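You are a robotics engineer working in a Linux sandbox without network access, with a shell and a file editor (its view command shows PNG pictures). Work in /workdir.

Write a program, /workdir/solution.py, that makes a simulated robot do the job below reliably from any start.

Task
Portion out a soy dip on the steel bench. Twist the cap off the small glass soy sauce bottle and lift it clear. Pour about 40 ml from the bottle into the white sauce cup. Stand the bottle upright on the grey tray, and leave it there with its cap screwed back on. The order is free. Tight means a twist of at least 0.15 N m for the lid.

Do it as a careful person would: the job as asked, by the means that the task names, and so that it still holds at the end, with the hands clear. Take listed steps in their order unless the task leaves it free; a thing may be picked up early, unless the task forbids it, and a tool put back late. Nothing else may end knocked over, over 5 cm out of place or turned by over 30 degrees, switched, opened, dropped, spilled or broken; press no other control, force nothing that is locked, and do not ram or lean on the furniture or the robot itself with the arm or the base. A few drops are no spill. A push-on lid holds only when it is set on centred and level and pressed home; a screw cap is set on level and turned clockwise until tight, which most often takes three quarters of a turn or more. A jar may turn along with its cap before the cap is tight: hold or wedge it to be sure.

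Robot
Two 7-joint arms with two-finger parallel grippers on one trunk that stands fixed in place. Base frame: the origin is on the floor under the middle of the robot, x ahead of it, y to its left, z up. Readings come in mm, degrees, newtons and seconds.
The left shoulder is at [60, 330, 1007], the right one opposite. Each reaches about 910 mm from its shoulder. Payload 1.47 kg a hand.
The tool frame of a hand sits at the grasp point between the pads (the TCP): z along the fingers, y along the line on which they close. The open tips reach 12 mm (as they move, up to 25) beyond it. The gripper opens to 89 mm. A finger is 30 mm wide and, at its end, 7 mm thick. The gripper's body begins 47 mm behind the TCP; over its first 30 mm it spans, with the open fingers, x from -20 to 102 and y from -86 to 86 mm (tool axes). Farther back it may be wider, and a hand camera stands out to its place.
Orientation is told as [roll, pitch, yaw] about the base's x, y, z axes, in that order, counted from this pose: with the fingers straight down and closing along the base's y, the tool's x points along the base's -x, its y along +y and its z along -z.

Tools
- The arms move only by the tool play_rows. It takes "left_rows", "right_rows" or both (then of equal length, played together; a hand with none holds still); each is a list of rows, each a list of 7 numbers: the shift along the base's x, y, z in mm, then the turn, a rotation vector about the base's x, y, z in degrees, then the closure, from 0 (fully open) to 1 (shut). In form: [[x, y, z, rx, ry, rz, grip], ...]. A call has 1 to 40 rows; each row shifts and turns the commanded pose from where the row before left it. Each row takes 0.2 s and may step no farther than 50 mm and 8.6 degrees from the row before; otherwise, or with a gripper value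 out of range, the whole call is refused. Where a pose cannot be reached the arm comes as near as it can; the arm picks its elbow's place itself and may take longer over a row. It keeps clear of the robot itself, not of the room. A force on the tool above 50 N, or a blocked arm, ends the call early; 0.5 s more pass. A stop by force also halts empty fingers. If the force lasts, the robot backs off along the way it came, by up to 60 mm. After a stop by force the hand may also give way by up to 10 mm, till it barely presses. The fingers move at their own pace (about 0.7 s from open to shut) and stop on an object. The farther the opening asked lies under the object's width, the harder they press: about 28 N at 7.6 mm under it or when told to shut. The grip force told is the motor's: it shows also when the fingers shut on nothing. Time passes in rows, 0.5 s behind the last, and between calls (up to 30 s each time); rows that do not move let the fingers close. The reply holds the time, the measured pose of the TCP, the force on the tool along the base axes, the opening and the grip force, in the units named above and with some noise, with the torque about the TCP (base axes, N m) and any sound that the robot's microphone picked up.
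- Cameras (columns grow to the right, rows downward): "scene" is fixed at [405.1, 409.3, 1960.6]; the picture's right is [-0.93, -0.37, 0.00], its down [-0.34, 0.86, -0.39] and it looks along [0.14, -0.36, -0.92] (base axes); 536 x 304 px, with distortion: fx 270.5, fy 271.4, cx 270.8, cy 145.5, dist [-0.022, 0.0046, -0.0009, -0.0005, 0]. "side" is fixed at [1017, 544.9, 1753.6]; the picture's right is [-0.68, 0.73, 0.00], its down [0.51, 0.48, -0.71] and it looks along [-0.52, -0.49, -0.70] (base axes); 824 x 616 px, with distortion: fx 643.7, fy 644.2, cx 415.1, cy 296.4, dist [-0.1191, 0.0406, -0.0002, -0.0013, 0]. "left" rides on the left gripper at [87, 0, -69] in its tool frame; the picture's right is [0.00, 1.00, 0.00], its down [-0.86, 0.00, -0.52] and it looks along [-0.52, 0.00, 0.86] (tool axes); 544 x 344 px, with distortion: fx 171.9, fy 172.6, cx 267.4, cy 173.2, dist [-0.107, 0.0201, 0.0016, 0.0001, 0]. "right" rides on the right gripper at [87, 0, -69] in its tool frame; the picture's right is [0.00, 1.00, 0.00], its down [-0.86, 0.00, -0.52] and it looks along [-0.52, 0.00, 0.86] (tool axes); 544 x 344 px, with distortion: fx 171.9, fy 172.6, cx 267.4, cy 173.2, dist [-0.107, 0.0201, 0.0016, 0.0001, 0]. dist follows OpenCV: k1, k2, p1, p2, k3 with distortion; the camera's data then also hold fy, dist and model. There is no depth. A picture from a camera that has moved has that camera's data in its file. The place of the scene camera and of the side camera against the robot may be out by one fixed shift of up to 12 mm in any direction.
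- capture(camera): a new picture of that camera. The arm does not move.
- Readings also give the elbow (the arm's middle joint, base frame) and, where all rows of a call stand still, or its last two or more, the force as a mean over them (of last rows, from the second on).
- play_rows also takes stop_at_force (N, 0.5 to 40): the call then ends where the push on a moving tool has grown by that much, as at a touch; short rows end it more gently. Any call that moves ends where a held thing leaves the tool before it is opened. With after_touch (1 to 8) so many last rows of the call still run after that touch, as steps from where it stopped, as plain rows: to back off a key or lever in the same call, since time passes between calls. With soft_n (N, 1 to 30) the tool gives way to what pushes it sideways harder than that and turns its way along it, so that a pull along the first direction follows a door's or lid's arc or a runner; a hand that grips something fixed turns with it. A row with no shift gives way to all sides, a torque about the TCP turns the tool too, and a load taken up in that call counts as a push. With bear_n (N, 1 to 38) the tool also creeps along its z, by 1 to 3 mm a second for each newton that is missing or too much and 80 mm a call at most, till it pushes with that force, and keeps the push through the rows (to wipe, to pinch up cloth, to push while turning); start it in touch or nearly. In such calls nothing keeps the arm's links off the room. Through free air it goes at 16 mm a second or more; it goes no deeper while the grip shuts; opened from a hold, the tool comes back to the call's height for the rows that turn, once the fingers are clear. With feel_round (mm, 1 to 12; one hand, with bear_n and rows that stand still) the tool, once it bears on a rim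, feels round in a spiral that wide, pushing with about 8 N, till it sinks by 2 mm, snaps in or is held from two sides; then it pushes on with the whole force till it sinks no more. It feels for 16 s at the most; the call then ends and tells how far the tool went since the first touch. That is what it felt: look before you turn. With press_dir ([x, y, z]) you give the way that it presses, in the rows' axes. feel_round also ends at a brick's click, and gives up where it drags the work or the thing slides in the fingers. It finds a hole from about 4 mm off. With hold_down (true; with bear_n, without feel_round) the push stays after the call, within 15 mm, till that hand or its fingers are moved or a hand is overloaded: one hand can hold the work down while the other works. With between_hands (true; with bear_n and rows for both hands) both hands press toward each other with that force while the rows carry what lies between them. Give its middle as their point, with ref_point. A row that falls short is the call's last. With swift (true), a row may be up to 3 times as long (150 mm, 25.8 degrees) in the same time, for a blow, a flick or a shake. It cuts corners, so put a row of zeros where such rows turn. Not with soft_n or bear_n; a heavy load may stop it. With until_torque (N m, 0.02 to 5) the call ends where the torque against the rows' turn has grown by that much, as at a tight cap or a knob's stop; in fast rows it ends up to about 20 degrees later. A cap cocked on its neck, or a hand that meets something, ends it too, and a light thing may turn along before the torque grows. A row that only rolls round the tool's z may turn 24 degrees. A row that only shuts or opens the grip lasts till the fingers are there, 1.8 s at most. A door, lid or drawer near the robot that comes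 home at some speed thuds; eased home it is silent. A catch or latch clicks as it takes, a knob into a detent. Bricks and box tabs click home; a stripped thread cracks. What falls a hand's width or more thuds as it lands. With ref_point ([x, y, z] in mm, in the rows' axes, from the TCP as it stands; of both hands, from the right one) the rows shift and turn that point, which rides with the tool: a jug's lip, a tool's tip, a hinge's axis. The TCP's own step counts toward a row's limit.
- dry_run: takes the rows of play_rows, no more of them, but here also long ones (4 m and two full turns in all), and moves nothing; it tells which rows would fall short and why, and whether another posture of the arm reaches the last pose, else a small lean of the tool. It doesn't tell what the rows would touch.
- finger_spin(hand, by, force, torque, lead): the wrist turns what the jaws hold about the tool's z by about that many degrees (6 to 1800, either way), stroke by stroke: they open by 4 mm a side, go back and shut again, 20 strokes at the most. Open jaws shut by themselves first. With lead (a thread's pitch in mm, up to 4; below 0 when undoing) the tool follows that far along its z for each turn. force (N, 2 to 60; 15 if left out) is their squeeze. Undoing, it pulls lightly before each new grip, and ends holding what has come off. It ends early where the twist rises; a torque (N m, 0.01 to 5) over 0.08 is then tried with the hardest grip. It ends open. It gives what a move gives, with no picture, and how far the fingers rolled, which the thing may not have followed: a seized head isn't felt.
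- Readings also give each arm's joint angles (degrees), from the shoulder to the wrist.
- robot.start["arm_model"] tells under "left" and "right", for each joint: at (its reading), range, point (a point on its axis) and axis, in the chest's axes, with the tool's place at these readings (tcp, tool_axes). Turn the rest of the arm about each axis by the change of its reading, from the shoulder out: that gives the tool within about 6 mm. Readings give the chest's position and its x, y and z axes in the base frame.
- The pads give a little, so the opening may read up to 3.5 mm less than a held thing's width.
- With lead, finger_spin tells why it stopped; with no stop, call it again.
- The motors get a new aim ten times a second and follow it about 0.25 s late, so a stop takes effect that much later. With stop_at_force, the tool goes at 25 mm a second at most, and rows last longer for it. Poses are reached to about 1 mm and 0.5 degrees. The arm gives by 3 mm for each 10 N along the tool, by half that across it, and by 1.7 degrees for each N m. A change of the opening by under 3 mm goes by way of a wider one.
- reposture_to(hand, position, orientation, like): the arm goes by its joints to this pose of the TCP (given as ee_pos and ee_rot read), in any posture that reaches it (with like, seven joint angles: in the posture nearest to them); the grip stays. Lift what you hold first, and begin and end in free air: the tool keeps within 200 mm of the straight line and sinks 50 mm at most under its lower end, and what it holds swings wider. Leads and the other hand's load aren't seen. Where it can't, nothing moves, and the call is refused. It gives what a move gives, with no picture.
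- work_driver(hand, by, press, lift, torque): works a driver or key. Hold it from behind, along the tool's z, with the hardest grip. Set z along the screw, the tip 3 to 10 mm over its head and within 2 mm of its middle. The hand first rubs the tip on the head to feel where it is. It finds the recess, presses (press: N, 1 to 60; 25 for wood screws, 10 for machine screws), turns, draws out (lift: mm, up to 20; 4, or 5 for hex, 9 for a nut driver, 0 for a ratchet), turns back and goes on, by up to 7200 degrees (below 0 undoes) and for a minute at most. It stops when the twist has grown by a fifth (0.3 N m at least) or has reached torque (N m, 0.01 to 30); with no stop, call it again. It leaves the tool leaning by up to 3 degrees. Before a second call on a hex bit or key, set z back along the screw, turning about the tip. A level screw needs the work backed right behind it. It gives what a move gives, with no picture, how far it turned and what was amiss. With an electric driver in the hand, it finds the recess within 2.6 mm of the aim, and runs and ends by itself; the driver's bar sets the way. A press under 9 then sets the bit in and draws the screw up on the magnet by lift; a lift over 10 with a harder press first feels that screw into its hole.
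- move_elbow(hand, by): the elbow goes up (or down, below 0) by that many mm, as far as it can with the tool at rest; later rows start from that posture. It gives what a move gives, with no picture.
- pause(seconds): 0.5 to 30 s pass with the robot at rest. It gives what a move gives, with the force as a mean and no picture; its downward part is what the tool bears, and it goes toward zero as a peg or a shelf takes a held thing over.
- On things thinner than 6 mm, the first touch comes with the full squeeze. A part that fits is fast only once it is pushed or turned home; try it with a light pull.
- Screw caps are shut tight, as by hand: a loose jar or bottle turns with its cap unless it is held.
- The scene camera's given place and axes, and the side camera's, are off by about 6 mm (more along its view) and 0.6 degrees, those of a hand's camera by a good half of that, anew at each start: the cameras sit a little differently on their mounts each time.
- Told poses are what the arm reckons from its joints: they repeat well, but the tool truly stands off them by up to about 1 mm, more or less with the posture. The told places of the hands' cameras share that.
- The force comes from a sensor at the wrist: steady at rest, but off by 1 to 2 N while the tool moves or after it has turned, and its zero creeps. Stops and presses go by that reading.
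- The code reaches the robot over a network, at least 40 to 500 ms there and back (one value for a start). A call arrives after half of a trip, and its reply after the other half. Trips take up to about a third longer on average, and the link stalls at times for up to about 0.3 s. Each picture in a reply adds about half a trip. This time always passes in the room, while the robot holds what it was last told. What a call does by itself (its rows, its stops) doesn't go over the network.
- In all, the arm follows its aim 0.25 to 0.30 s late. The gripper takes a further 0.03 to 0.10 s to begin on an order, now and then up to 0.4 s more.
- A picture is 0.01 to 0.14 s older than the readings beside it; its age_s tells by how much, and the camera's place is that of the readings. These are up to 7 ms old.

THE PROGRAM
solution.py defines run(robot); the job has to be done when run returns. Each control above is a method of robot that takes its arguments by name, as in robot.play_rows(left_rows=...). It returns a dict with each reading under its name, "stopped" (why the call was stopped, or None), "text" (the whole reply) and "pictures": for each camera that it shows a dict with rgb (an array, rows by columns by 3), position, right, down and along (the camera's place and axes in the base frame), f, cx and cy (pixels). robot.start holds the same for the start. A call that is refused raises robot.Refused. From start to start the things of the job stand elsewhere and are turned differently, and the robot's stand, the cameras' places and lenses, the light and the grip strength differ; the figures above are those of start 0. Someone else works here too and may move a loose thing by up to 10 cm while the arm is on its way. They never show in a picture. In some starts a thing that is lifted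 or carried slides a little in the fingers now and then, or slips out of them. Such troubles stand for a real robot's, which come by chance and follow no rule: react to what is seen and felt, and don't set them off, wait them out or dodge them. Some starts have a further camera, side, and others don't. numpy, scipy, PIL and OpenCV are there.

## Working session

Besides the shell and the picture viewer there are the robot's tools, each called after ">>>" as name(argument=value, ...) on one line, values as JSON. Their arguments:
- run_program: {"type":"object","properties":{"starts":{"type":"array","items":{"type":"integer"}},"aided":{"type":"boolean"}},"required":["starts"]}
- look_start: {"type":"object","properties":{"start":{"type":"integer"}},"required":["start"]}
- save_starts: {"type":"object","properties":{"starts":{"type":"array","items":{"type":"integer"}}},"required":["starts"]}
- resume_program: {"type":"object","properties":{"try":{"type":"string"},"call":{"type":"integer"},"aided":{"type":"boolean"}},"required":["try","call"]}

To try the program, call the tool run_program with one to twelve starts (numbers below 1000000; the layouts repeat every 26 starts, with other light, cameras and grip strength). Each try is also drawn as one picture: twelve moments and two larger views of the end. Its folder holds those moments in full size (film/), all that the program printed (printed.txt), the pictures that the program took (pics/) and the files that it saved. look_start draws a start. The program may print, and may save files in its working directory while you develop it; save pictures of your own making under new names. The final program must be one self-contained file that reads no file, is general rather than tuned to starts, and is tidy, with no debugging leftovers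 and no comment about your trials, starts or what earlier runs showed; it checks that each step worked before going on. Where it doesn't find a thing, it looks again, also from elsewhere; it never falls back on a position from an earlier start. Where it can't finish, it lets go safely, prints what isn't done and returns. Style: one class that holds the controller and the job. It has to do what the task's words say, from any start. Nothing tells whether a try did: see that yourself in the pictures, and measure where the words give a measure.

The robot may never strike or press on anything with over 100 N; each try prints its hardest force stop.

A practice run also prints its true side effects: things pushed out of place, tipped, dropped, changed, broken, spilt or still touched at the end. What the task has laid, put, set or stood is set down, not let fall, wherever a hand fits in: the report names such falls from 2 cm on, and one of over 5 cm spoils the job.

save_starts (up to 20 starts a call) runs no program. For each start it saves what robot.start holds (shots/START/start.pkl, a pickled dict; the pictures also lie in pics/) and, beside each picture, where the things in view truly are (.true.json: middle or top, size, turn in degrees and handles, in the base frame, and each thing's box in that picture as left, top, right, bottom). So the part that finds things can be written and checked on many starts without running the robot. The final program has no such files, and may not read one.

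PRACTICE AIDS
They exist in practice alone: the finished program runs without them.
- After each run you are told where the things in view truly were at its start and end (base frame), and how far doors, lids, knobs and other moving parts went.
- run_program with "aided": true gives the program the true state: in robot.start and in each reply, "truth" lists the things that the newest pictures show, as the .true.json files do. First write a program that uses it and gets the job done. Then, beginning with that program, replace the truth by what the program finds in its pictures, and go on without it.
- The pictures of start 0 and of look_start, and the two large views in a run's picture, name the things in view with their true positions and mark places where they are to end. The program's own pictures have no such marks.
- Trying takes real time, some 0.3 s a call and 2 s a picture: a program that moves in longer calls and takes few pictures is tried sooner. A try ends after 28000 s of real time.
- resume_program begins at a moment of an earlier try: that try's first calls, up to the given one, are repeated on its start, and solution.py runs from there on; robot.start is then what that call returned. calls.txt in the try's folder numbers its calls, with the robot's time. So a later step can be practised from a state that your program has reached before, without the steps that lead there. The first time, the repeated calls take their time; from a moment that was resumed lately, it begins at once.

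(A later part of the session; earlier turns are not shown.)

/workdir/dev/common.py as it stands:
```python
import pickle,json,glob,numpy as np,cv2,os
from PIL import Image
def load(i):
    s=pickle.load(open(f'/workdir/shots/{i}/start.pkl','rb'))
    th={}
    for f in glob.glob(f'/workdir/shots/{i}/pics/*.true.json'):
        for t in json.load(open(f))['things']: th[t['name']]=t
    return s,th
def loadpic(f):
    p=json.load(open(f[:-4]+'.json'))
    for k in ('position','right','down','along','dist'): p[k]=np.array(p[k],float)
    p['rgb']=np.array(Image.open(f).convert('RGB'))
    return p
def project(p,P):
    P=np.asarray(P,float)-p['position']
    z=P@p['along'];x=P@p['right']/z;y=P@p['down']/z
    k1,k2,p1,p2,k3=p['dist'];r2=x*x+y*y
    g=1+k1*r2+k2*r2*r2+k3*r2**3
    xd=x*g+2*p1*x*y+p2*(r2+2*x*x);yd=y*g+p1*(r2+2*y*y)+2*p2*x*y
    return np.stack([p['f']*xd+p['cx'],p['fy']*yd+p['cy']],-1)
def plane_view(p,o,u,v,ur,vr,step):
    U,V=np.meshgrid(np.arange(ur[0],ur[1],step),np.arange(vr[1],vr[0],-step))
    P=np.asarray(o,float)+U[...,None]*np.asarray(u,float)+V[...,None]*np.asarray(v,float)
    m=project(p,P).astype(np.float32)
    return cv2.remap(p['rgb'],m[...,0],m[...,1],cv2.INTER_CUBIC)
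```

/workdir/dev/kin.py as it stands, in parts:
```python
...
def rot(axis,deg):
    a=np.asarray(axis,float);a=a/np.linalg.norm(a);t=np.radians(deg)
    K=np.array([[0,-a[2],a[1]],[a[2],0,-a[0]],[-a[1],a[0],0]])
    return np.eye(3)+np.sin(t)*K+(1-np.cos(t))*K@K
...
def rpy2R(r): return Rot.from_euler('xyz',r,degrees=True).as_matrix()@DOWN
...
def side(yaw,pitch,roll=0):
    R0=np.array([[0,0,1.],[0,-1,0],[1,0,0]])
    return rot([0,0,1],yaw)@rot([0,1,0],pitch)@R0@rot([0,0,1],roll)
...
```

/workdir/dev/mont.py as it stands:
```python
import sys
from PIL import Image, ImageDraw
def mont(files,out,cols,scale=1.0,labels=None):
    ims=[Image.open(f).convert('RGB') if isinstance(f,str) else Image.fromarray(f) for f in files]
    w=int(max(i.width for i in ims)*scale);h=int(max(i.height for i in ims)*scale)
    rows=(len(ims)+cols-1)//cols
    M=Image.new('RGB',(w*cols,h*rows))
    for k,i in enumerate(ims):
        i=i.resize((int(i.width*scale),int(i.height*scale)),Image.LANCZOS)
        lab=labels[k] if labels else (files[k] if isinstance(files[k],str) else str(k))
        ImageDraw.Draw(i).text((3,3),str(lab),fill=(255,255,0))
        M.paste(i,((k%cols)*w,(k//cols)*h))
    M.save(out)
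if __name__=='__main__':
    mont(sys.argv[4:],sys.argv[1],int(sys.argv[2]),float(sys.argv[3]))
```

```bash
cd /workdir; head -5 runs/005_start0/printed.txt | cut -c1-330; cut -c1-250 runs/006_start0/printed.txt
```

```text
     true lid [605.0, 290.0, 1122.0] yaw 88.0 tilt 0 [1112.0, 1131.0]      true soy s [605.0, 289.0, 1036.0] yaw 88.0 tilt 0 [944.0, 1127.0] 
 t 74.1 left [604.5, 290.3, 1131.5] [0.0, -0.2, -90.8] F [-4.6, 0.1, 4.1] [0.0, -0.68, 0.01] w 41.1 0.2 q [37.2, 21.7, -46.4, 67.9, 15.9, 96.4, 84.0] ['fingers rolled: -120.0', 'strokes: 3']
['right_joint angles: [77.5, 51.2, -48.5, 75.8, 146.3, 38.9, -116.4]', 'right_elbow: [153.3, -94.1, 1163.0]', 'chest position: [-0.1, -0.0, 1006.9]', 'chest axes: [[1.0, 0.0, 0.0], [0.0, 1.0, 0.0], [0.0, 0.0, 1.0]]', 'fingers rolled: -120.0', 'strokes: 3']
     true lid [604.0, 289.0, 1123.0] yaw -151.0 tilt 0 [1114.0, 1132.0]      true soy s [605.0, 289.0, 1036.0] yaw 88.0 tilt 0 [944.0, 1127.0] 
 t 91.7 left [605.0, 289.7, 1132.5] [-0.1, -0.2, -30.7] F [-1.8, 0.5, 1.5] [-0.07, -0.27, 0.0] w 40.7 0.0 q [39.9, 23.0, -51.0, 67.6, 18.0, 97.0, 142.9] ['fingers rolled: -120.0', 'strokes: 2']
     true lid [605.0, 289.0, 1156.0] yaw 89.0 tilt 0 [1147.0, 1165.0]      true soy s [605.0, 289.0, 1037.0] yaw 88.0 tilt 0 [945.0, 1129.0] 
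 t 116.9 left [559.7, 329.0, 1230.3] [-0.1, -0.2, -30.6] F [0.0, -0.3, -0.3] [0.04, 0.0, -0.01] w 27.3 28.2 q [26.9, 21.8, -45.1, 48.3, 17.1, 114.9, 140.7] []
 t 118.3 left [480.1, 401.0, 1269.4] [-0.2, -0.2, -30.6] F [0.2, -0.4, -0.2] [0.05, 0.01, -0.01] w 27.3 28.0 q [30.8, 6.9, -47.3, 58.5, 6.0, 116.7, 135.8] []
 t 120.1 right [605.8, 290.6, 1108.0] [2.3, 84.9, -114.0] F [0.1, 0.0, -2.4] [0.01, 0.0, 0.0] w 45.1 27.4 q [77.2, 47.7, -49.0, 71.9, 137.3, 35.0, -108.4] []
  W  124.0 [-0.05, 0.04, -2.47] [-0.04, 0.0, -2.35] [0.0, 0.0, 0.0] 45.1 [] []
     true soy s [605.0, 290.0, 1097.0] yaw 88.0 tilt 0 [1005.0, 1189.0] 
 t 128.0 right [680.3, -31.0, 1109.9] [-2.0, 85.1, -146.8] F [0.0, 0.1, -2.5] [0.0, -0.02, 0.0] w 45.1 27.4 q [84.2, 22.0, -66.5, 109.1, 148.4, 33.1, -133.1] []
  W  131.9 [0.15, 0.1, -2.4] [0.0, 0.04, -2.38] [-0.01, 0.01, 0.0] 45.1 [] []
     true soy s [680.0, -31.0, 1100.0] yaw 60.0 tilt 0 [1009.0, 1192.0] 
 t 134.6 right [628.6, -212.8, 1106.3] [3.9, 85.0, -150.2] F [0.0, 0.2, -2.6] [0.0, -0.03, -0.04] w 44.4 26.2 q [68.6, -16.2, -57.2, 127.8, 149.4, 23.7, -166.9] []
  W  138.5 [0.09, 0.24, -2.49] [-0.04, -0.01, -2.37] [0.01, -0.02, 0.02] 44.4 [] []
     true soy s [628.0, -214.0, 1095.0] yaw 45.0 tilt 1 [1004.0, 1187.0] 
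 t 143.4 right [609.0, -170.8, 1051.4] [-66.0, 53.2, 123.6] F [-0.4, -0.2, -2.2] [-0.03, 0.0, 0.02] w 44.4 26.0 q [-55.0, -19.3, 70.5, 129.3, 168.1, 19.5, -116.6] []
  W  147.3 [-0.12, -0.29, -2.16] [-0.01, -0.03, -2.37] [-0.05, -0.02, 0.01] 44.4 [] []
     true soy s [605.0, -166.0, 1043.0] yaw 27.0 tilt 35 [954.0, 1132.0] 
 t 150.1 right [598.4, -149.4, 1016.7] [-57.6, 27.4, 120.7] F [0.1, 0.1, -2.1] [-0.06, 0.01, -0.01] w 44.4 26.6 q [-68.2, -12.6, 89.0, 120.6, 159.9, 1.3, -87.3] []
  W  153.9 [-0.01, -0.06, -2.18] [-0.01, -0.03, -2.39] [-0.07, -0.03, 0.01] 44.4 [] []
     true soy s [593.0, -141.0, 1012.0] yaw 20.0 tilt 60 [943.0, 1081.0] 
 t 155.5 right [596.0, -144.4, 997.2] [-58.6, 19.4, 120.3] F [-0.1, 0.0, -1.8] [-0.03, -0.03, -0.03] w 44.4 25.9 q [-72.4, -9.7, 94.2, 122.9, 153.0, 4.6, -75.6] []
  W  159.4 [0.23, -0.07, -1.19] [0.21, -0.09, -0.94] [0.03, 0.01, 0.0] 44.4 [] []
     true soy s [590.0, -135.0, 994.0] yaw 21.0 tilt 68 [935.0, 1053.0] 
 t 161.2 right [596.2, -143.2, 996.2] [-58.3, 17.5, 120.7] F [-0.1, -0.2, -2.5] [-0.06, -0.07, 0.01] w 44.4 25.9 q [-74.3, -8.4, 96.6, 122.9, 149.1, 4.4, -71.2] []
  W 70 165.1 [-0.05, -0.09, -2.53] [-0.02, 0.0, -2.38] [-0.07, -0.03, 0.0] 44.4 [] []
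     true soy s [591.0, -134.0, 993.0] yaw 22.0 tilt 70 [936.0, 1050.0] 
 t 166.3 right [595.2, -143.1, 997.3] [-58.5, 16.4, 120.5] F [0.0, -0.4, -2.4] [-0.04, -0.04, 0.04] w 44.4 26.4 q [-73.1, -7.2, 95.5, 122.9, 149.4, 4.2, -71.4] []
  W 71 170.2 [-0.05, 0.03, -2.35] [0.02, -0.03, -2.36] [-0.07, -0.04, 0.01] 44.4 [] []
     true soy s [590.0, -134.0, 994.0] yaw 22.0 tilt 71 [939.0, 1050.0] 
 t 171.2 right [596.4, -142.5, 998.8] [-58.7, 15.4, 120.5] F [0.1, 0.0, -2.3] [-0.08, -0.02, 0.0] w 44.4 25.9 q [-74.1, -6.2, 96.6, 122.7, 148.5, 3.9, -70.5] []
  W 72 175.2 [0.15, -0.09, -2.19] [0.0, -0.02, -2.37] [-0.06, -0.04, 0.02] 44.4 [] []
     true soy s [590.0, -134.0, 996.0] yaw 22.0 tilt 72 [942.0, 1050.0] 
 t 176.2 right [594.4, -141.8, 999.8] [-58.8, 14.6, 120.2] F [0.1, 0.1, -2.3] [-0.07, -0.02, 0.0] w 44.4 26.2 q [-70.5, -6.5, 93.2, 123.1, 147.0, 4.0, -67.8] []
  W 73 180.1 [-0.02, 0.09, -2.42] [-0.02, 0.0, -2.38] [-0.08, -0.03, 0.0] 44.4 [] []
     true soy s [589.0, -133.0, 997.0] yaw 22.0 tilt 73 [944.0, 1050.0] 
 t 181.3 right [595.5, -141.5, 1001.7] [-58.9, 13.6, 120.1] F [-0.1, -0.1, -2.6] [-0.06, -0.07, 0.01] w 44.4 26.4 q [-70.9, -5.5, 93.7, 122.8, 146.4, 3.7, -67.1] []
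  W 74 185.2 [-0.06, 0.07, -2.42] [0.04, -0.03, -2.4] [-0.07, -0.03, 0.01] 44.4 [] []
     true soy s [590.0, -133.0, 999.0] yaw 22.0 tilt 74 [948.0, 1051.0] 
 t 186.5 right [594.7, -142.1, 1002.9] [-58.7, 12.3, 120.5] F [-0.1, 0.2, -2.5] [-0.07, -0.04, 0.0] w 44.4 26.6 q [-70.0, -2.8, 93.1, 122.4, 145.7, 2.5, -67.6] []
  W 75 190.3 [0.24, -0.07, -2.44] [-0.04, -0.04, -2.4] [-0.08, -0.04, 0.0] 44.4 [] []
     true soy s [589.0, -134.0, 1001.0] yaw 23.0 tilt 75 [951.0, 1051.0] 
 t 191.5 right [595.0, -141.5, 1003.5] [-59.2, 11.4, 120.3] F [0.0, -0.2, -2.3] [-0.07, -0.03, 0.02] w 44.4 25.8 q [-68.8, -2.0, 91.7, 122.4, 147.0, 2.8, -68.8] []
  W 76 195.4 [-0.29, -0.04, -2.25] [0.02, 0.02, -2.37] [-0.08, -0.03, -0.01] 44.4 [] []
     true soy s [589.0, -132.0, 1002.0] yaw 23.0 tilt 76 [953.0, 1050.0] 
 t 196.6 right [594.8, -140.2, 1005.8] [-59.1, 10.5, 120.3] F [0.1, -0.2, -2.5] [-0.05, -0.06, 0.03] w 44.4 25.9 q [-67.5, -1.0, 90.9, 122.0, 145.8, 2.0, -67.5] []
  W 77 200.5 [0.16, 0.02, -2.47] [-0.03, 0.0, -2.4] [-0.07, -0.05, 0.0] 44.4 [] []
     true soy s [589.0, -132.0, 1004.0] yaw 23.0 tilt 77 [957.0, 1051.0] 
 t 201.5 right [595.0, -141.3, 1007.4] [-59.3, 9.4, 120.3] F [0.1, 0.0, -2.4] [-0.07, -0.03, 0.01] w 44.4 25.9 q [-68.6, 1.5, 91.8, 121.2, 148.4, 1.0, -71.4] []
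  W 78 205.5 [-0.03, 0.01, -2.45] [0.01, 0.01, -2.38] [-0.08, -0.05, -0.01] 44.4 [] []
     true soy s [589.0, -132.0, 1006.0] yaw 23.0 tilt 78 [960.0, 1051.0] 
 t 206.5 right [594.5, -140.0, 1008.6] [-59.4, 8.8, 120.2] F [-0.2, -0.1, -2.3] [-0.07, -0.05, 0.0] w 44.4 26.1 q [-69.8, 2.2, 93.1, 120.9, 149.8, 0.7, -72.8] []
  W 79 210.4 [-0.04, -0.07, -2.29] [0.03, -0.02, -2.37] [-0.06, -0.05, 0.01] 44.4 [] []
     true soy s [589.0, -131.0, 1007.0] yaw 23.0 tilt 78 [962.0, 1052.0] 
 t 211.6 right [593.7, -139.5, 1010.3] [-59.1, 7.6, 120.2] F [0.1, -0.1, -2.3] [-0.06, -0.03, 0.02] w 44.4 25.6 q [-69.7, 4.0, 93.5, 120.4, 149.4, -0.6, -72.6] []
  W 80 215.5 [0.06, -0.02, -2.38] [0.04, 0.02, -2.42] [-0.08, -0.04, -0.01] 44.4 [] []
     true soy s [588.0, -131.0, 1009.0] yaw 23.0 tilt 80 [966.0, 1052.0] 
 t 216.6 right [594.6, -139.9, 1011.1] [-59.3, 6.2, 120.1] F [0.0, -0.1, -2.4] [-0.06, -0.04, 0.01] w 44.4 26.0 q [-68.9, 5.3, 92.6, 120.2, 148.7, -0.7, -71.9] []
  W 81 220.5 [0.01, -0.1, -2.48] [0.04, -0.02, -2.39] [-0.08, -0.03, 0.0] 44.4 [] []
     true soy s [589.0, -131.0, 1010.0] yaw 24.0 tilt 81 [969.0, 1052.0] 
 t 221.5 right [593.5, -140.5, 1013.4] [-59.8, 5.7, 120.2] F [0.4, 0.3, -2.3] [-0.09, -0.01, -0.01] w 44.4 26.0 q [-72.7, 6.2, 96.3, 120.3, 150.1, -0.7, -73.7] []
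  W 82 225.4 [0.07, 0.03, -2.42] [0.03, 0.0, -2.37] [-0.08, -0.02, 0.0] 44.4 [] []
     true soy s [587.0, -131.0, 1012.0] yaw 24.0 tilt 81 [972.0, 1052.0] 
 t 226.7 right [594.8, -140.2, 1013.3] [-59.4, 4.6, 120.3] F [-0.1, -0.1, -2.3] [-0.06, -0.03, 0.0] w 44.4 26.3 q [-69.5, 7.4, 93.5, 119.8, 148.2, -1.5, -71.8] []
  W 83 230.6 [-0.11, 0.08, -2.29] [0.01, -0.01, -2.34] [-0.06, -0.05, 0.0] 44.4 [] []
     true soy s [589.0, -131.0, 1013.0] yaw 24.0 tilt 82 [974.0, 1052.0] 
 t 231.8 right [594.0, -138.7, 1016.1] [-59.6, 3.3, 120.2] F [0.1, 0.0, -2.5] [-0.05, -0.06, 0.02] w 44.0 24.6 q [-70.4, 8.7, 94.7, 119.5, 148.5, -2.0, -71.8] []
  W 84 235.7 [0.09, -0.09, -2.46] [-0.02, -0.01, -2.28] [-0.06, -0.04, 0.0] 44.0 [] []
     true soy s [588.0, -130.0, 1016.0] yaw 24.0 tilt 83 [977.0, 1054.0] 
 t 236.8 right [593.4, -139.1, 1017.0] [-59.7, 2.7, 120.2] F [0.1, 0.2, -2.3] [-0.07, -0.04, -0.01] w 44.0 24.9 q [-71.6, 9.5, 96.0, 119.6, 148.7, -2.2, -72.1] []
  W 85 240.7 [0.04, 0.0, -2.15] [-0.02, 0.01, -2.19] [-0.08, -0.03, -0.02] 44.0 [] []
     true soy s [588.0, -130.0, 1016.0] yaw 24.0 tilt 84 [979.0, 1053.0] 
 t 241.9 right [594.1, -139.1, 1018.2] [-59.9, 1.6, 120.2] F [0.0, -0.2, -2.1] [-0.05, -0.03, 0.03] w 44.0 24.9 q [-70.7, 10.6, 95.2, 119.2, 148.2, -2.5, -71.6] []
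  W 86 245.8 [-0.08, -0.04, -2.0] [-0.02, -0.02, -2.16] [-0.06, -0.03, 0.0] 44.0 [] []
     true soy s [589.0, -130.0, 1018.0] yaw 24.0 tilt 85 [982.0, 1054.0] 
 t 247.1 right [593.5, -139.1, 1020.3] [-60.1, 0.3, 120.2] F [0.1, 0.0, -2.1] [-0.06, -0.02, 0.0] w 44.0 24.4 q [-71.7, 12.1, 96.4, 119.1, 148.2, -3.0, -71.6] []
  W 87 251.0 [0.09, 0.08, -2.15] [-0.02, -0.01, -2.0] [-0.05, -0.03, 0.0] 44.0 [] []
     true soy s [588.0, -130.0, 1020.0] yaw 24.0 tilt 86 [987.0, 1054.0] 
 t 252.0 right [593.7, -140.0, 1020.4] [-59.6, -0.4, 120.1] F [-0.2, -0.4, -2.3] [-0.03, -0.06, 0.02] w 44.0 24.8 q [-70.4, 13.0, 95.3, 118.6, 147.7, -4.0, -71.1] []
  W 88 255.9 [-0.18, -0.11, -1.93] [0.03, -0.03, -1.93] [-0.06, -0.03, 0.0] 44.0 [] []
     true soy s [588.0, -130.0, 1021.0] yaw 24.0 tilt 87 [988.0, 1053.0] 
 t 257.1 right [594.0, -138.7, 1022.9] [-59.8, -1.5, 120.1] F [0.1, 0.1, -1.8] [-0.07, -0.02, -0.01] w 44.0 25.0 q [-70.2, 14.1, 95.5, 118.2, 147.5, -4.4, -70.7] []
  W 89 261.0 [0.11, 0.06, -1.88] [-0.04, 0.0, -1.92] [-0.05, -0.04, 0.0] 44.0 [] []
     true soy s [589.0, -129.0, 1023.0] yaw 20.0 tilt 86 [989.0, 1057.0] 
 t 262.3 right [592.8, -138.6, 1024.2] [-60.4, -2.3, 120.4] F [0.0, -0.1, -1.9] [-0.05, -0.03, 0.02] w 44.0 24.5 q [-71.9, 15.2, 97.1, 118.7, 147.6, -4.0, -71.2] []
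  W 90 266.2 [0.05, -0.13, -1.93] [0.0, -0.01, -1.9] [-0.07, -0.02, -0.01] 44.0 [] []
     true soy s [588.0, -130.0, 1024.0] yaw 21.0 tilt 87 [992.0, 1057.0] 
 t 267.4 right [594.4, -139.4, 1025.0] [-60.1, -3.4, 120.3] F [0.3, 0.0, -1.8] [-0.06, 0.01, 0.02] w 44.0 24.4 q [-70.4, 16.7, 95.9, 117.9, 146.9, -5.0, -70.6] []
  W 91 271.3 [0.1, -0.1, -1.76] [-0.03, 0.05, -1.84] [-0.06, -0.03, -0.01] 44.0 [] []
     true soy s [589.0, -130.0, 1026.0] yaw 21.0 tilt 88 [994.0, 1057.0] 
 t 272.7 right [592.7, -138.7, 1027.1] [-60.3, -4.9, 119.8] F [-0.1, 0.1, -1.8] [-0.05, -0.03, -0.01] w 44.0 24.1 q [-71.4, 17.2, 97.0, 118.0, 147.5, -5.1, -70.1] []
  W 92 276.6 [-0.15, 0.02, -1.95] [0.03, 0.01, -1.72] [-0.06, -0.02, 0.0] 44.0 [] []
     true soy s [588.0, -129.0, 1028.0] yaw 21.0 tilt 89 [999.0, 1057.0] 
 t 277.6 right [594.3, -139.3, 1027.6] [-60.4, -5.3, 120.3] F [0.2, -0.5, -1.9] [0.0, -0.02, 0.06] w 44.0 24.3 q [-70.4, 18.6, 96.3, 117.5, 146.6, -5.6, -70.2] []
  W 93 281.6 [0.01, -0.02, -1.79] [0.0, -0.04, -1.64] [-0.03, -0.02, 0.01] 44.0 [] []
     true soy s [589.0, -129.0, 1029.0] yaw 21.0 tilt 90 [1001.0, 1058.0] 
 t 282.8 right [593.3, -139.4, 1030.1] [-60.0, -6.4, 120.3] F [0.0, 0.0, -1.6] [-0.05, -0.01, 0.01] w 44.0 24.6 q [-70.2, 20.1, 96.6, 116.9, 146.3, -7.0, -69.9] []
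  W 94 286.7 [0.05, 0.07, -1.68] [-0.03, -0.02, -1.61] [-0.04, -0.02, 0.0] 44.0 [] []
     true soy s [588.0, -130.0, 1031.0] yaw 22.0 tilt 91 [1002.0, 1061.0] 
 t 289.4 right [597.8, -146.5, 1004.1] [-58.6, 21.9, 120.6] F [0.7, 0.4, 1.5] [0.17, 0.04, -0.03] w 44.0 24.5 q [-69.9, -11.1, 91.5, 122.7, 152.5, 4.4, -76.2] []
  W  293.3 [0.53, 0.2, 2.63] [0.32, 0.16, 2.63] [0.27, 0.06, -0.02] 44.0 [] []
     true soy s [593.0, -138.0, 1000.0] yaw 15.0 tilt 63 [934.0, 1066.0] 
 t 295.9 right [609.1, -169.9, 1050.0] [-65.8, 53.6, 123.7] F [-0.3, 0.1, -2.0] [-0.06, -0.08, -0.03] w 44.0 24.5 q [-63.8, -35.1, 78.1, 131.3, 156.2, 24.3, -91.1] []
  W  299.8 [-0.2, 0.18, -1.7] [0.01, 0.0, -1.59] [-0.03, -0.01, 0.01] 44.0 [] []
     true soy s [606.0, -164.0, 1041.0] yaw 21.0 tilt 33 [951.0, 1131.0] 
 t 301.8 right [629.5, -212.5, 1105.2] [0.8, 84.9, -153.6] F [0.3, -0.2, -1.7] [-0.01, -0.02, 0.04] w 44.0 24.2 q [-73.5, -40.7, 70.9, 135.6, 142.8, 54.3, -114.9] []
  W  305.7 [0.05, -0.07, -1.73] [0.02, -0.01, -1.53] [-0.01, 0.02, 0.0] 44.0 [] []
     true soy s [629.0, -213.0, 1094.0] yaw 41.0 tilt 5 [1001.0, 1188.0] 
{'name': 'sauce cup', 'centre': [645.0, -241.0, 964.0], 'size': [82.0, 80.0, 48.0], 'yaw': -4.0, 'tilt': 0, 'foot_top_z': [940.0, 988.0]}
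```

```bash
cd /workdir; P=runs/006_start0/pics; ls $P/*.png | xargs -n1 basename | tr '\n' ' '; python3 - <<'E'
import sys;sys.path.insert(0,'dev')
from common import *
from mont import mont
f=sorted(glob.glob('runs/006_start0/pics/*right.png'))
f=[x for x in f if '000_' not in x]
print(len(f))
mont([f[i] for i in (-18,-17,-15,-14,-12,-10,-8,-4,-1)],'v/a.png',3)
f=sorted(glob.glob('runs/006_start0/pics/*side.png'))
mont([np.array(Image.open(f[i]).crop((190,200,390,370))) for i in (-13,-12,-8,-1)],'v/b.png',4,2)
E
```

```text
072_right.png 077_right.png 082_right.png 086_right.png 087_side.png 177_right.png 181_right.png 186_right.png 187_side.png 7Traceback (most recent call last):
  File "<stdin>", line 7, in <module>
IndexError: list index out of range
```

View /workdir/v/a.png

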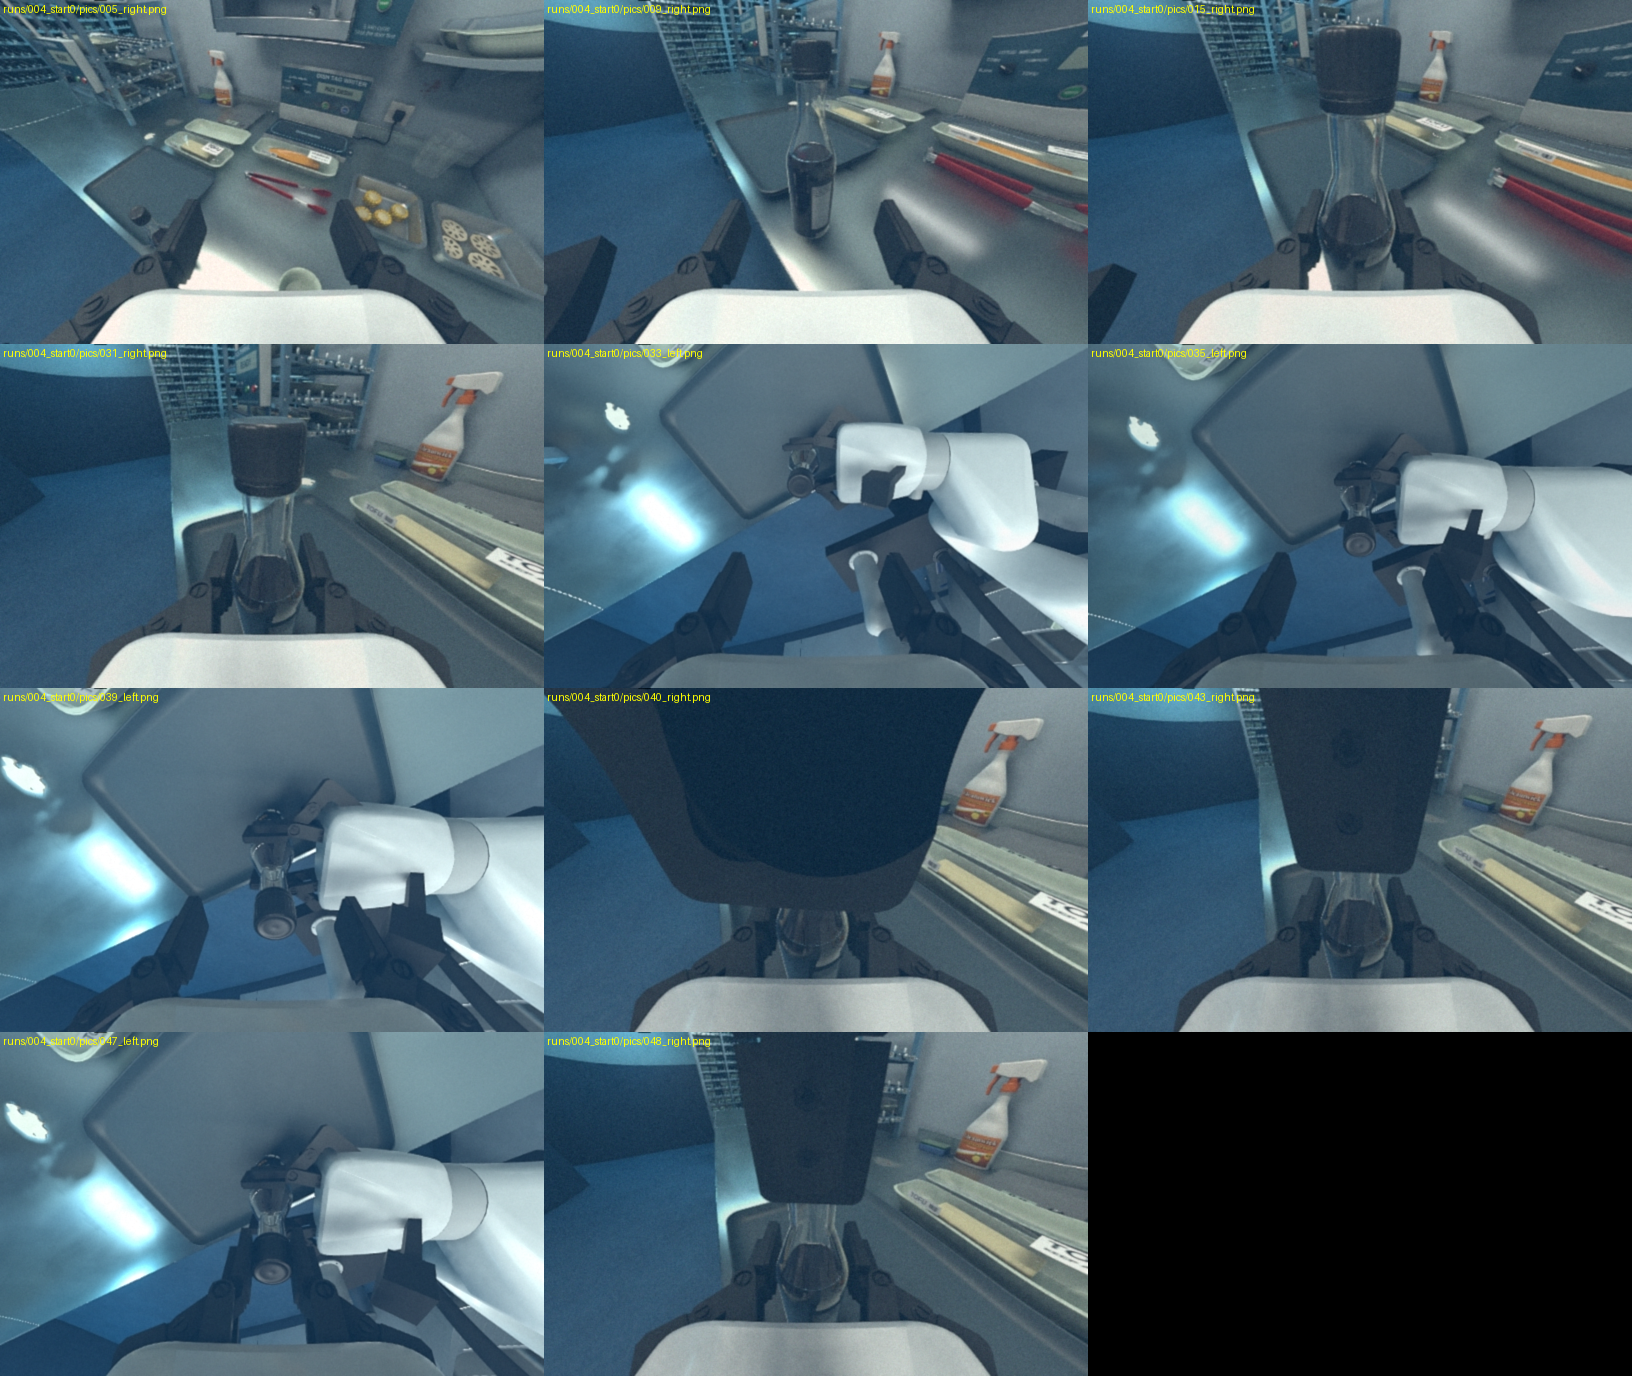

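View /workdir/v/b.png

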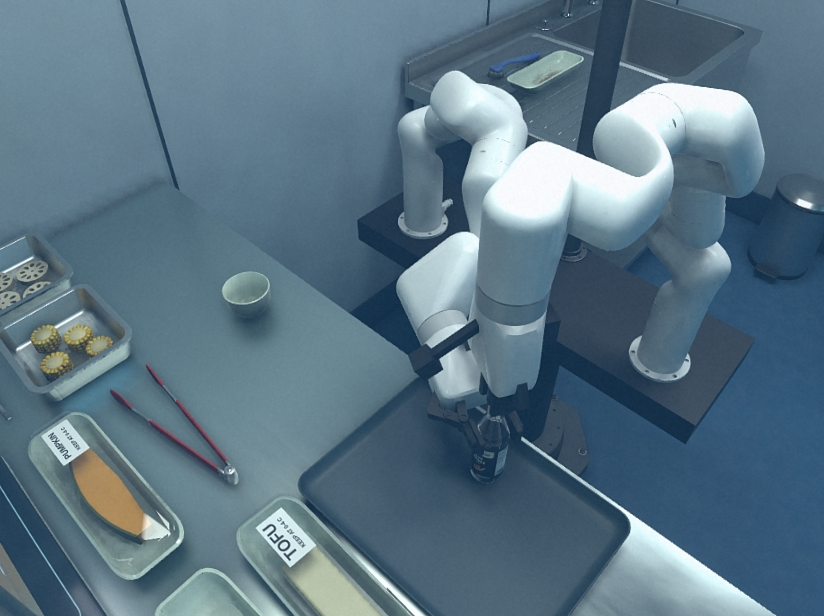

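```bash
cd /workdir
python3 - <<'E'
import sys;sys.path.insert(0,'dev')
from common import *
from mont import mont
P='runs/006_start0/pics/'
ims=[np.array(Image.open(P+f+'_right.png')) for f in ('072','077','086','177','181')]
ims.append(np.hstack([np.array(Image.open(P+f+'_side.png').crop((200,180,336,352)).resize((272,344))) for f in ('087','187')]))
mont(ims,'v/c.png',3)
E
```

```text
(no output)
```

View /workdir/v/c.png

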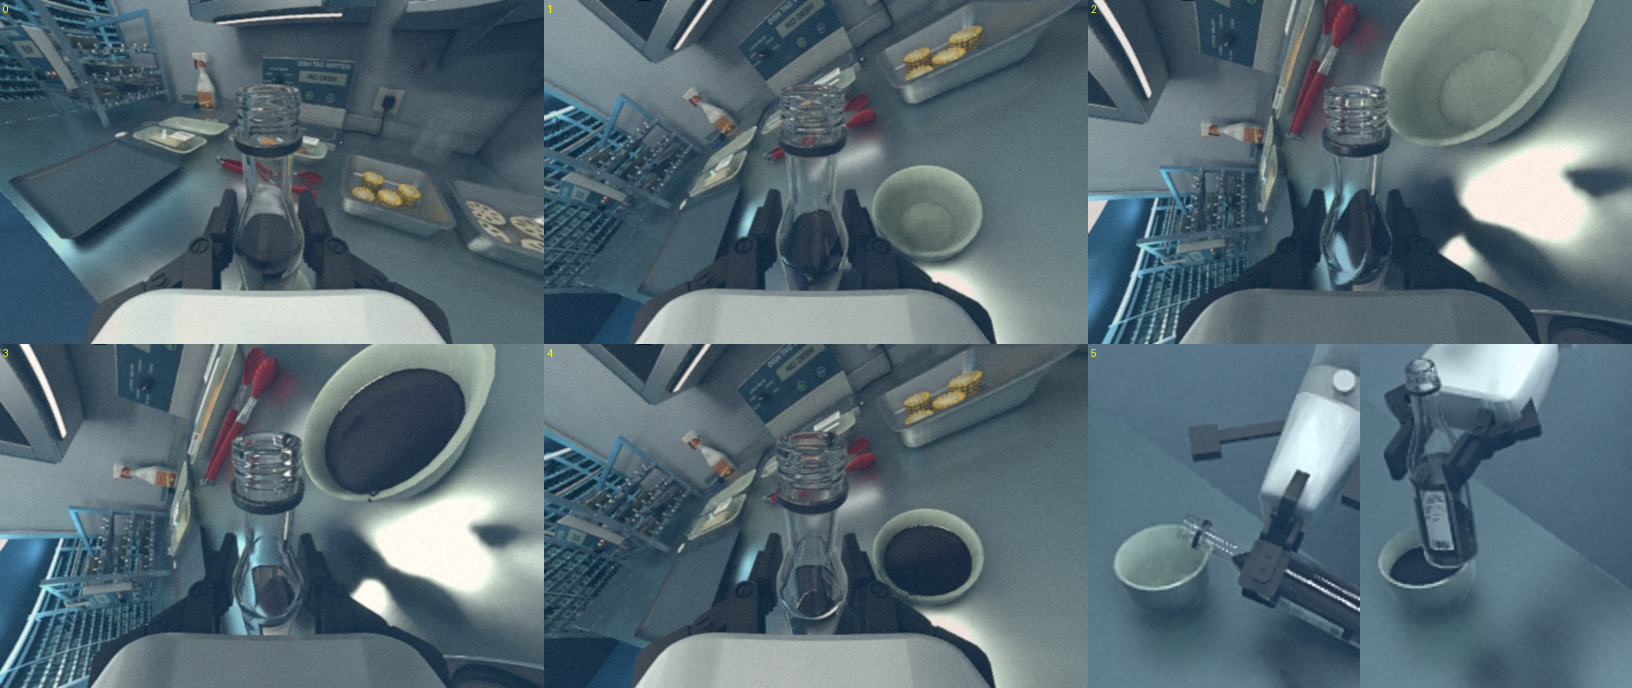

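```bash
cd /workdir; cat > /tmp/a.py <<'E'
import sys;sys.path.insert(0,'dev')
from common import *
from kin import *
p=loadpic('runs/004_start0/pics/009_right.png')
q=dict(p);q['position']=np.array([87,0,-69.]);q['right']=np.array([0,1.,0]);q['down']=np.array([-.8564,0,-.5164]);q['along']=np.array([-.5164,0,.8564])
im=(255*(p['rgb']/255.)**0.6).astype(np.uint8)
x0,y0,S=40,185,3.5
im=cv2.resize(im[y0:,x0:500],None,fx=S,fy=S,interpolation=cv2.INTER_CUBIC)
def dr(P,c=(255,0,0)):
    P=np.array(P,float);P=np.concatenate([np.linspace(a,b,10) for a,b in zip(P,P[1:])])
    u=(project(q,P)-[x0,y0]+.5)*S-.5
    cv2.polylines(im,[np.int32(u)],False,c,1)
for s in(-1,1):
    dr([[-15,s*44.5,-20],[-15,s*44.5,12],[15,s*44.5,12],[15,s*51.5,12],[15,s*51.5,-20]])
dr([[20,-45,-47],[20,45,-47]])
Image.fromarray(im).save('v/a.png')
for i in range(6):
    s,_=load(i)
    for h in('left','right'):
        R=rpy2R(s[h+'_ee_rot']);p=s['pictures'][h]
        print(i,h,np.round(R.T@(p['position']-s[h+'_ee_pos']),1),np.round(R.T@p['along'],4),np.round(R.T@p['right'],4),p['f'],p['cx'],p['cy'],p['dist'][:2],s[h+'_width'])
E
python3 /tmp/a.py
```

```text
0 left [ 87.4   0.4 -67.6] [-5.164e-01 -4.000e-04  8.564e-01] [7.0e-04 1.0e+00 1.1e-03] 171.9 267.4 173.2 [-0.107   0.0201] 88.9
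0 right [ 86.2   0.4 -68.3] [-5.165e-01  5.000e-04  8.564e-01] [1.7e-03 1.0e+00 5.0e-04] 171.9 267.4 173.2 [-0.107   0.0201] 88.9
1 left [ 87.5  -0.3 -68.1] [-5.166e-01 -2.000e-04  8.563e-01] [0.0011 1.     0.001 ] 171.9 267.4 173.2 [-0.107   0.0201] 88.7
1 right [ 86.5   0.4 -68.7] [-5.154e-01  4.000e-04  8.570e-01] [1.3e-03 1.0e+00 4.0e-04] 171.9 267.4 173.2 [-0.107   0.0201] 88.7
2 left [ 87.4   0.3 -67.7] [-5.179e-01 -2.000e-04  8.554e-01] [-5.e-04  1.e+00 -1.e-04] 171.9 267.4 173.2 [-0.107   0.0201] 88.8
2 right [ 86.3   0.6 -68.5] [-5.175e-01 -8.000e-04  8.557e-01] [-6.e-04  1.e+00  6.e-04] 171.9 267.4 173.2 [-0.107   0.0201] 88.8
3 left [ 86.5   1.1 -68.1] [-5.188e-01 -3.000e-04  8.548e-01] [7.e-04 1.e+00 7.e-04] 171.9 267.4 173.2 [-0.107   0.0201] 88.9
3 right [ 86.2  -0.2 -68.6] [-5.186e-01  2.000e-04  8.550e-01] [ 1.e-04  1.e+00 -2.e-04] 171.9 267.4 173.2 [-0.107   0.0201] 88.9
4 left [ 87.4   0.1 -68.5] [-0.5156 -0.0012  0.8568] [-1.8e-03  1.0e+00  4.0e-04] 171.9 267.4 173.2 [-0.107   0.0201] 88.9
4 right [ 86.3   0.2 -68.6] [-0.5169 -0.0013  0.8561] [-1.8e-03  1.0e+00  3.0e-04] 171.9 267.4 173.2 [-0.107   0.0201] 88.9
5 left [ 87.4  -0.6 -67.6] [-0.517   0.0015  0.856 ] [ 1.6e-03  1.0e+00 -8.0e-04] 171.9 267.4 173.2 [-0.107   0.0201] 88.7
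5 right [ 87.    0.6 -68.6] [-0.5171  0.0013  0.856 ] [ 8.0e-04  1.0e+00 -1.1e-03] 171.9 267.4 173.2 [-0.107   0.0201] 88.7
```

View /workdir/v/a.png

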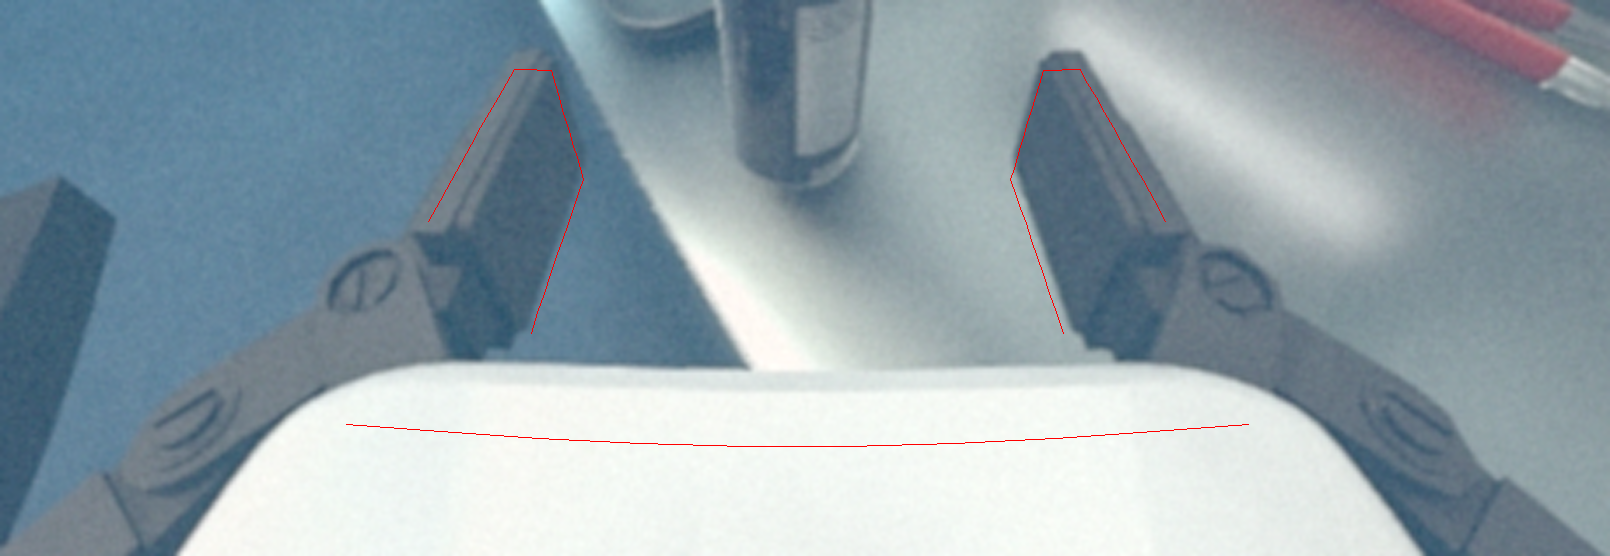

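```bash
cd /workdir; cat > dev/vis.py <<'E'
import itertools
import cv2
import numpy as np


class View:
    """One picture with its camera: projects points and rates outlines."""

    def __init__(self, picture, shift=(0.0, 0.0, 0.0)):
        self.axes = np.array([picture[k] for k in ("right", "down", "along")], float)
        self.position = np.array(picture["position"], float) + shift
        self.focal = np.array([picture["f"], picture.get("fy", picture["f"])])
        self.centre = np.array([picture["cx"], picture["cy"]])
        self.dist = np.array(picture.get("dist", np.zeros(5)), float)
        self.image = np.log(np.asarray(picture["rgb"], np.float32) + 20.0)
        self.tensors = {}

    def project(self, points):
        local = (np.asarray(points, float) - self.position) @ self.axes.T
        depth = np.maximum(local[..., 2], 1.0)
        x, y = local[..., 0] / depth, local[..., 1] / depth
        k1, k2, p1, p2, k3 = self.dist
        r2 = x * x + y * y
        gain = 1 + r2 * (k1 + r2 * (k2 + r2 * k3))
        bent = np.stack([x * gain + 2 * p1 * x * y + p2 * (r2 + 2 * x * x),
                         y * gain + p1 * (r2 + 2 * y * y) + 2 * p2 * x * y], -1)
        pixels = bent * self.focal + self.centre
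        pixels[r2 > 2.0 * np.sum((self.centre / self.focal) ** 2)] = -1000.0
        return pixels

    def inside(self, pixels):
        size = np.array(self.image.shape[1::-1])
        return np.all((pixels > 1) & (pixels < size - 2), -1)

    @staticmethod
    def sample(image, pixels):
        flat = np.float32(pixels).reshape(-1, 2)
        padded = np.resize(flat, (len(flat) // 1024 + 1, 1024, 2))
        values = cv2.remap(image, padded, None, cv2.INTER_LINEAR)
        return values.reshape(-1, 3)[:len(flat)].reshape(pixels.shape[:-1] + (3,))

    def colour(self, points):
        """Logarithm of the colour seen at these points."""
        return self.sample(cv2.GaussianBlur(self.image, (0, 0), 0.8), self.project(points))

    def tensor(self, spread):
        if spread not in self.tensors:
            smooth = cv2.GaussianBlur(self.image, (0, 0), 0.8)
            gx = cv2.Scharr(smooth, -1, 1, 0) / 32
            gy = cv2.Scharr(smooth, -1, 0, 1) / 32
            tensor = np.stack([gx * gx, gx * gy, gy * gy], -1).mean(2)
            if spread:
                tensor /= (tensor[..., 0] + tensor[..., 2] + 0.02 ** 2)[..., None]
                tensor = cv2.GaussianBlur(tensor, (0, 0), spread)
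            self.tensors[spread] = tensor
        return self.tensors[spread]

    def edges(self, points, tangents, spread=0):
        """How clearly an edge runs through each point along its tangent.

        With a spread (pixels) the rating is tolerant and lies within -1 and 1;
        without one it peaks sharply on the edge.
        """
        pixels = self.project(points)
        run = self.project(points + 0.5 * tangents) - pixels
        tx, ty = np.moveaxis(run / (np.linalg.norm(run, axis=-1, keepdims=True) + 1e-9), -1, 0)
        xx, xy, yy = np.moveaxis(self.sample(self.tensor(spread), pixels), -1, 0)
        along = np.maximum(xx * tx * tx + 2 * xy * tx * ty + yy * ty * ty, 0)
        across = np.maximum(xx + yy - along, 0)
        if spread:
            return across - along
        return (across - along) / (xx + yy + 0.012 ** 2) ** 0.75 * 3


def polyline(corners, gap):
    """Points and tangents along straight lines through the corners."""
    corners = np.asarray(corners, float)
    points, tangents = [], []
    for a, b in zip(corners, corners[1:]):
        length = np.linalg.norm(b - a)
        count = max(1, round(length / gap))
        points += [a + (b - a) * (i + 0.5) / count for i in range(count)]
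        tangents += [(b - a) / length] * count
    return np.array(points), np.array(tangents)


def climb(rate, start, span, steps=5, rounds=4):
    """Best parameters near start, on ever finer grids; rate takes them by the row."""
    best, span = np.array(start, float), np.array(span, float)
    for _ in range(rounds):
        unit = np.array(list(itertools.product(np.linspace(-1, 1, steps), repeat=len(best))))
        grid = best + unit * span
        ratings = rate(grid)
        best, span, steps = grid[np.argmax(ratings)], span * 2.2 / (steps - 1), 5
    return best, float(ratings.max())
E
cat > dev/calib.py <<'E'
import sys;sys.path.insert(0,'dev')
from common import *
from kin import *
from vis import *
from mont import mont
np.set_printoptions(precision=1,suppress=True,linewidth=200)
def toolview(p):
    q=dict(p);q['position']=np.array([86.8,0,-68.4]);q['right']=np.array([0,1.,0]);q['down']=np.array([-.856,0,-.517]);q['along']=np.array([-.517,0,.856]);return View(q)
V=[];raw=[]
for i in range(40):
    s,_=load(i)
    for h in('left','right'): V.append(toolview(s['pictures'][h]));raw.append(s['pictures'][h]['rgb'])
def back(px,x):
    u=(np.array(px,float)+.5)/3.5-.5+[40,185];v=V[0]
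    n=cv2.undistortPoints(u[None,None],np.array([[v.focal[0],0,v.centre[0]],[0,v.focal[1],v.centre[1]],[0,0,1]]),v.dist)[0,0]
    d=np.r_[n,1]@v.axes;o=v.position+[0,0,-2.5];return o+d*(x-o[0])/d[0]
F=np.array([[-16,44.45,-19],[-14,44.45,12],[14,44.45,12],[14,51.5,12],[16,55,-22]])
B=np.array([back(p,x) for p,x in(((800,370),22),((1160,366),22),((1230,375),22),((1290,400),22),((1400,525),22))]);B[0,1]=0
def model(F,B):
    P,T=zip(*[polyline(c*[1,s,1],3) for c in(F,B) for s in(-1,1)])
    return np.concatenate(P),np.concatenate(T)
def cal(v,P,T):
    a,_=climb(lambda g:v.edges(P-g[:,None],T,1.5).mean(1),[0,0,0],[12,12,12],13,2)
    return climb(lambda g:v.edges(P-g[:,None],T).mean(1),a,[2,1,1],5,4)
for it in range(4):
    P,T=model(F,B)
    r=[cal(v,P,T) for v in V];S=np.array([a for a,b in r]);sc=np.array([b for a,b in r])
    print(it,S.mean(0),S.std(0),'%.2f %.2f'%(sc.mean(),sc.min()))
    m=S.mean(0)*[1,0,1];S-=m;F=F-m;B=B-m
    def tot(C,k):
        c=C[max(0,k-1):k+2]
        P=[];T=[]
        for a,b in zip(c,c[1:]):
            for s in(-1,1):
                P+=[(a+(b-a)*t)*[1,s,1] for t in np.linspace(.1,.9,7)];T+=[(b-a)/np.linalg.norm(b-a)*[1,s,1]]*7
        P=np.array(P);T=np.array(T)
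        return np.mean([v.edges(P-s,T).mean() for v,s in zip(V,S)])
    from scipy.optimize import minimize
    for C in(F,B):
        for k in range(5):
            c0=C[k].copy();ray=(c0-V[0].position);ray/=np.linalg.norm(ray)
            if C is F: D=np.array([[[1,0,0]],[[1,0,0],[0,0,1]],[[0,0,1]],[[0,0,1],[0,1,0]],[[0,1,0]]][k],float)
            else: D=np.array([[[0,0,1],ray*3],[[0,0,1],ray*3],[[0,0,1],ray*3],[[0,.7,.7],ray*3],[[0,.8,.5],ray*3]][k],float)
            def f(x): C[k]=c0+x@D;return -tot(C,k)
            n=len(D);x=minimize(f,np.zeros(n),method='Nelder-Mead',options=dict(initial_simplex=np.r_[np.zeros((1,n)),np.eye(n)*.7],maxfev=25)).x;f(x)
    print(F.round(1).tolist(),B.round(1).tolist())
P,T=model(F,B);ims=[]
for i in list(np.argsort(sc)[:6])+list(np.argsort(-abs(S).max(1))[:2]):
    im=cv2.resize(raw[i][170:,40:500],None,fx=1.7,fy=1.7,interpolation=cv2.INTER_CUBIC)
    for u in (V[i].project(P-S[i])-[40,170]+.5)*1.7-.5: cv2.circle(im,(round(u[0]),round(u[1])),1,(255,0,0),-1)
    ims.append(im);print(i,S[i],'%.2f'%sc[i])
mont(ims,'v/a.png',2);print(S[:2])
E
time python3 dev/calib.py
```

```text
0 [0.1 0.1 3. ] [2.8 2.3 3.5] 0.82 0.68
[[-13.6, 44.4, -22.0], [-13.9, 44.4, 12.6], [13.9, 44.4, 11.1], [13.9, 51.4, 13.9], [15.9, 53.6, -25.0]] [[22.2, 0.0, -46.1], [22.4, 37.0, -46.9], [24.3, 42.6, -49.2], [18.6, 51.4, -50.3], [32.3, 43.7, -61.9]]
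1 [-0.2  0.2  0.6] [2.8 2.2 3.6] 1.03 0.73
[[-13.8, 44.4, -22.7], [-13.7, 44.4, 11.9], [14.1, 44.4, 11.5], [14.1, 52.1, 13.7], [16.1, 53.1, -25.7]] [[22.6, 0.0, -46.9], [22.9, 36.8, -47.6], [21.1, 44.9, -47.4], [18.1, 52.0, -50.6], [34.8, 41.5, -63.0]]
2 [-0.   0.2  0.2] [2.8 2.2 3.8] 1.09 0.85
[[-13.8, 44.4, -22.8], [-13.7, 44.4, 11.6], [14.1, 44.4, 11.6], [14.1, 52.4, 13.6], [16.1, 52.9, -25.8]] [[23.2, 0.0, -47.3], [26.8, 34.5, -48.7], [21.5, 44.7, -47.6], [17.8, 52.4, -50.6], [39.4, 37.9, -63.6]]
3 [0.1 0.2 0.1] [2.7 2.2 3.7] 1.09 0.82
[[-13.8, 44.4, -22.9], [-13.7, 44.4, 11.5], [14.0, 44.4, 11.6], [14.0, 52.5, 13.7], [16.0, 52.9, -25.9]] [[24.1, 0.0, -47.7], [29.8, 32.8, -49.6], [23.5, 43.3, -48.2], [17.0, 53.0, -50.4], [40.8, 36.7, -63.8]]
26 [-3.1 -1.8  8.1] 0.82
18 [-2.1  0.   8.1] 0.86
28 [-2.2 -0.2  5.7] 0.92
40 [-2.2  0.9  6.1] 0.92
30 [ 1.  -1.   4.3] 0.93
21 [ 4.1 -4.9  2. ] 0.95
23 [-0.6 -0.1 -8.2] 1.14
18 [-2.1  0.   8.1] 0.86
[[ 0.4 -2.3  1.9]
 [-1.4 -0.1 -4. ]]
real	0m29.504s
user	0m25.985s
sys	0m3.533s
```

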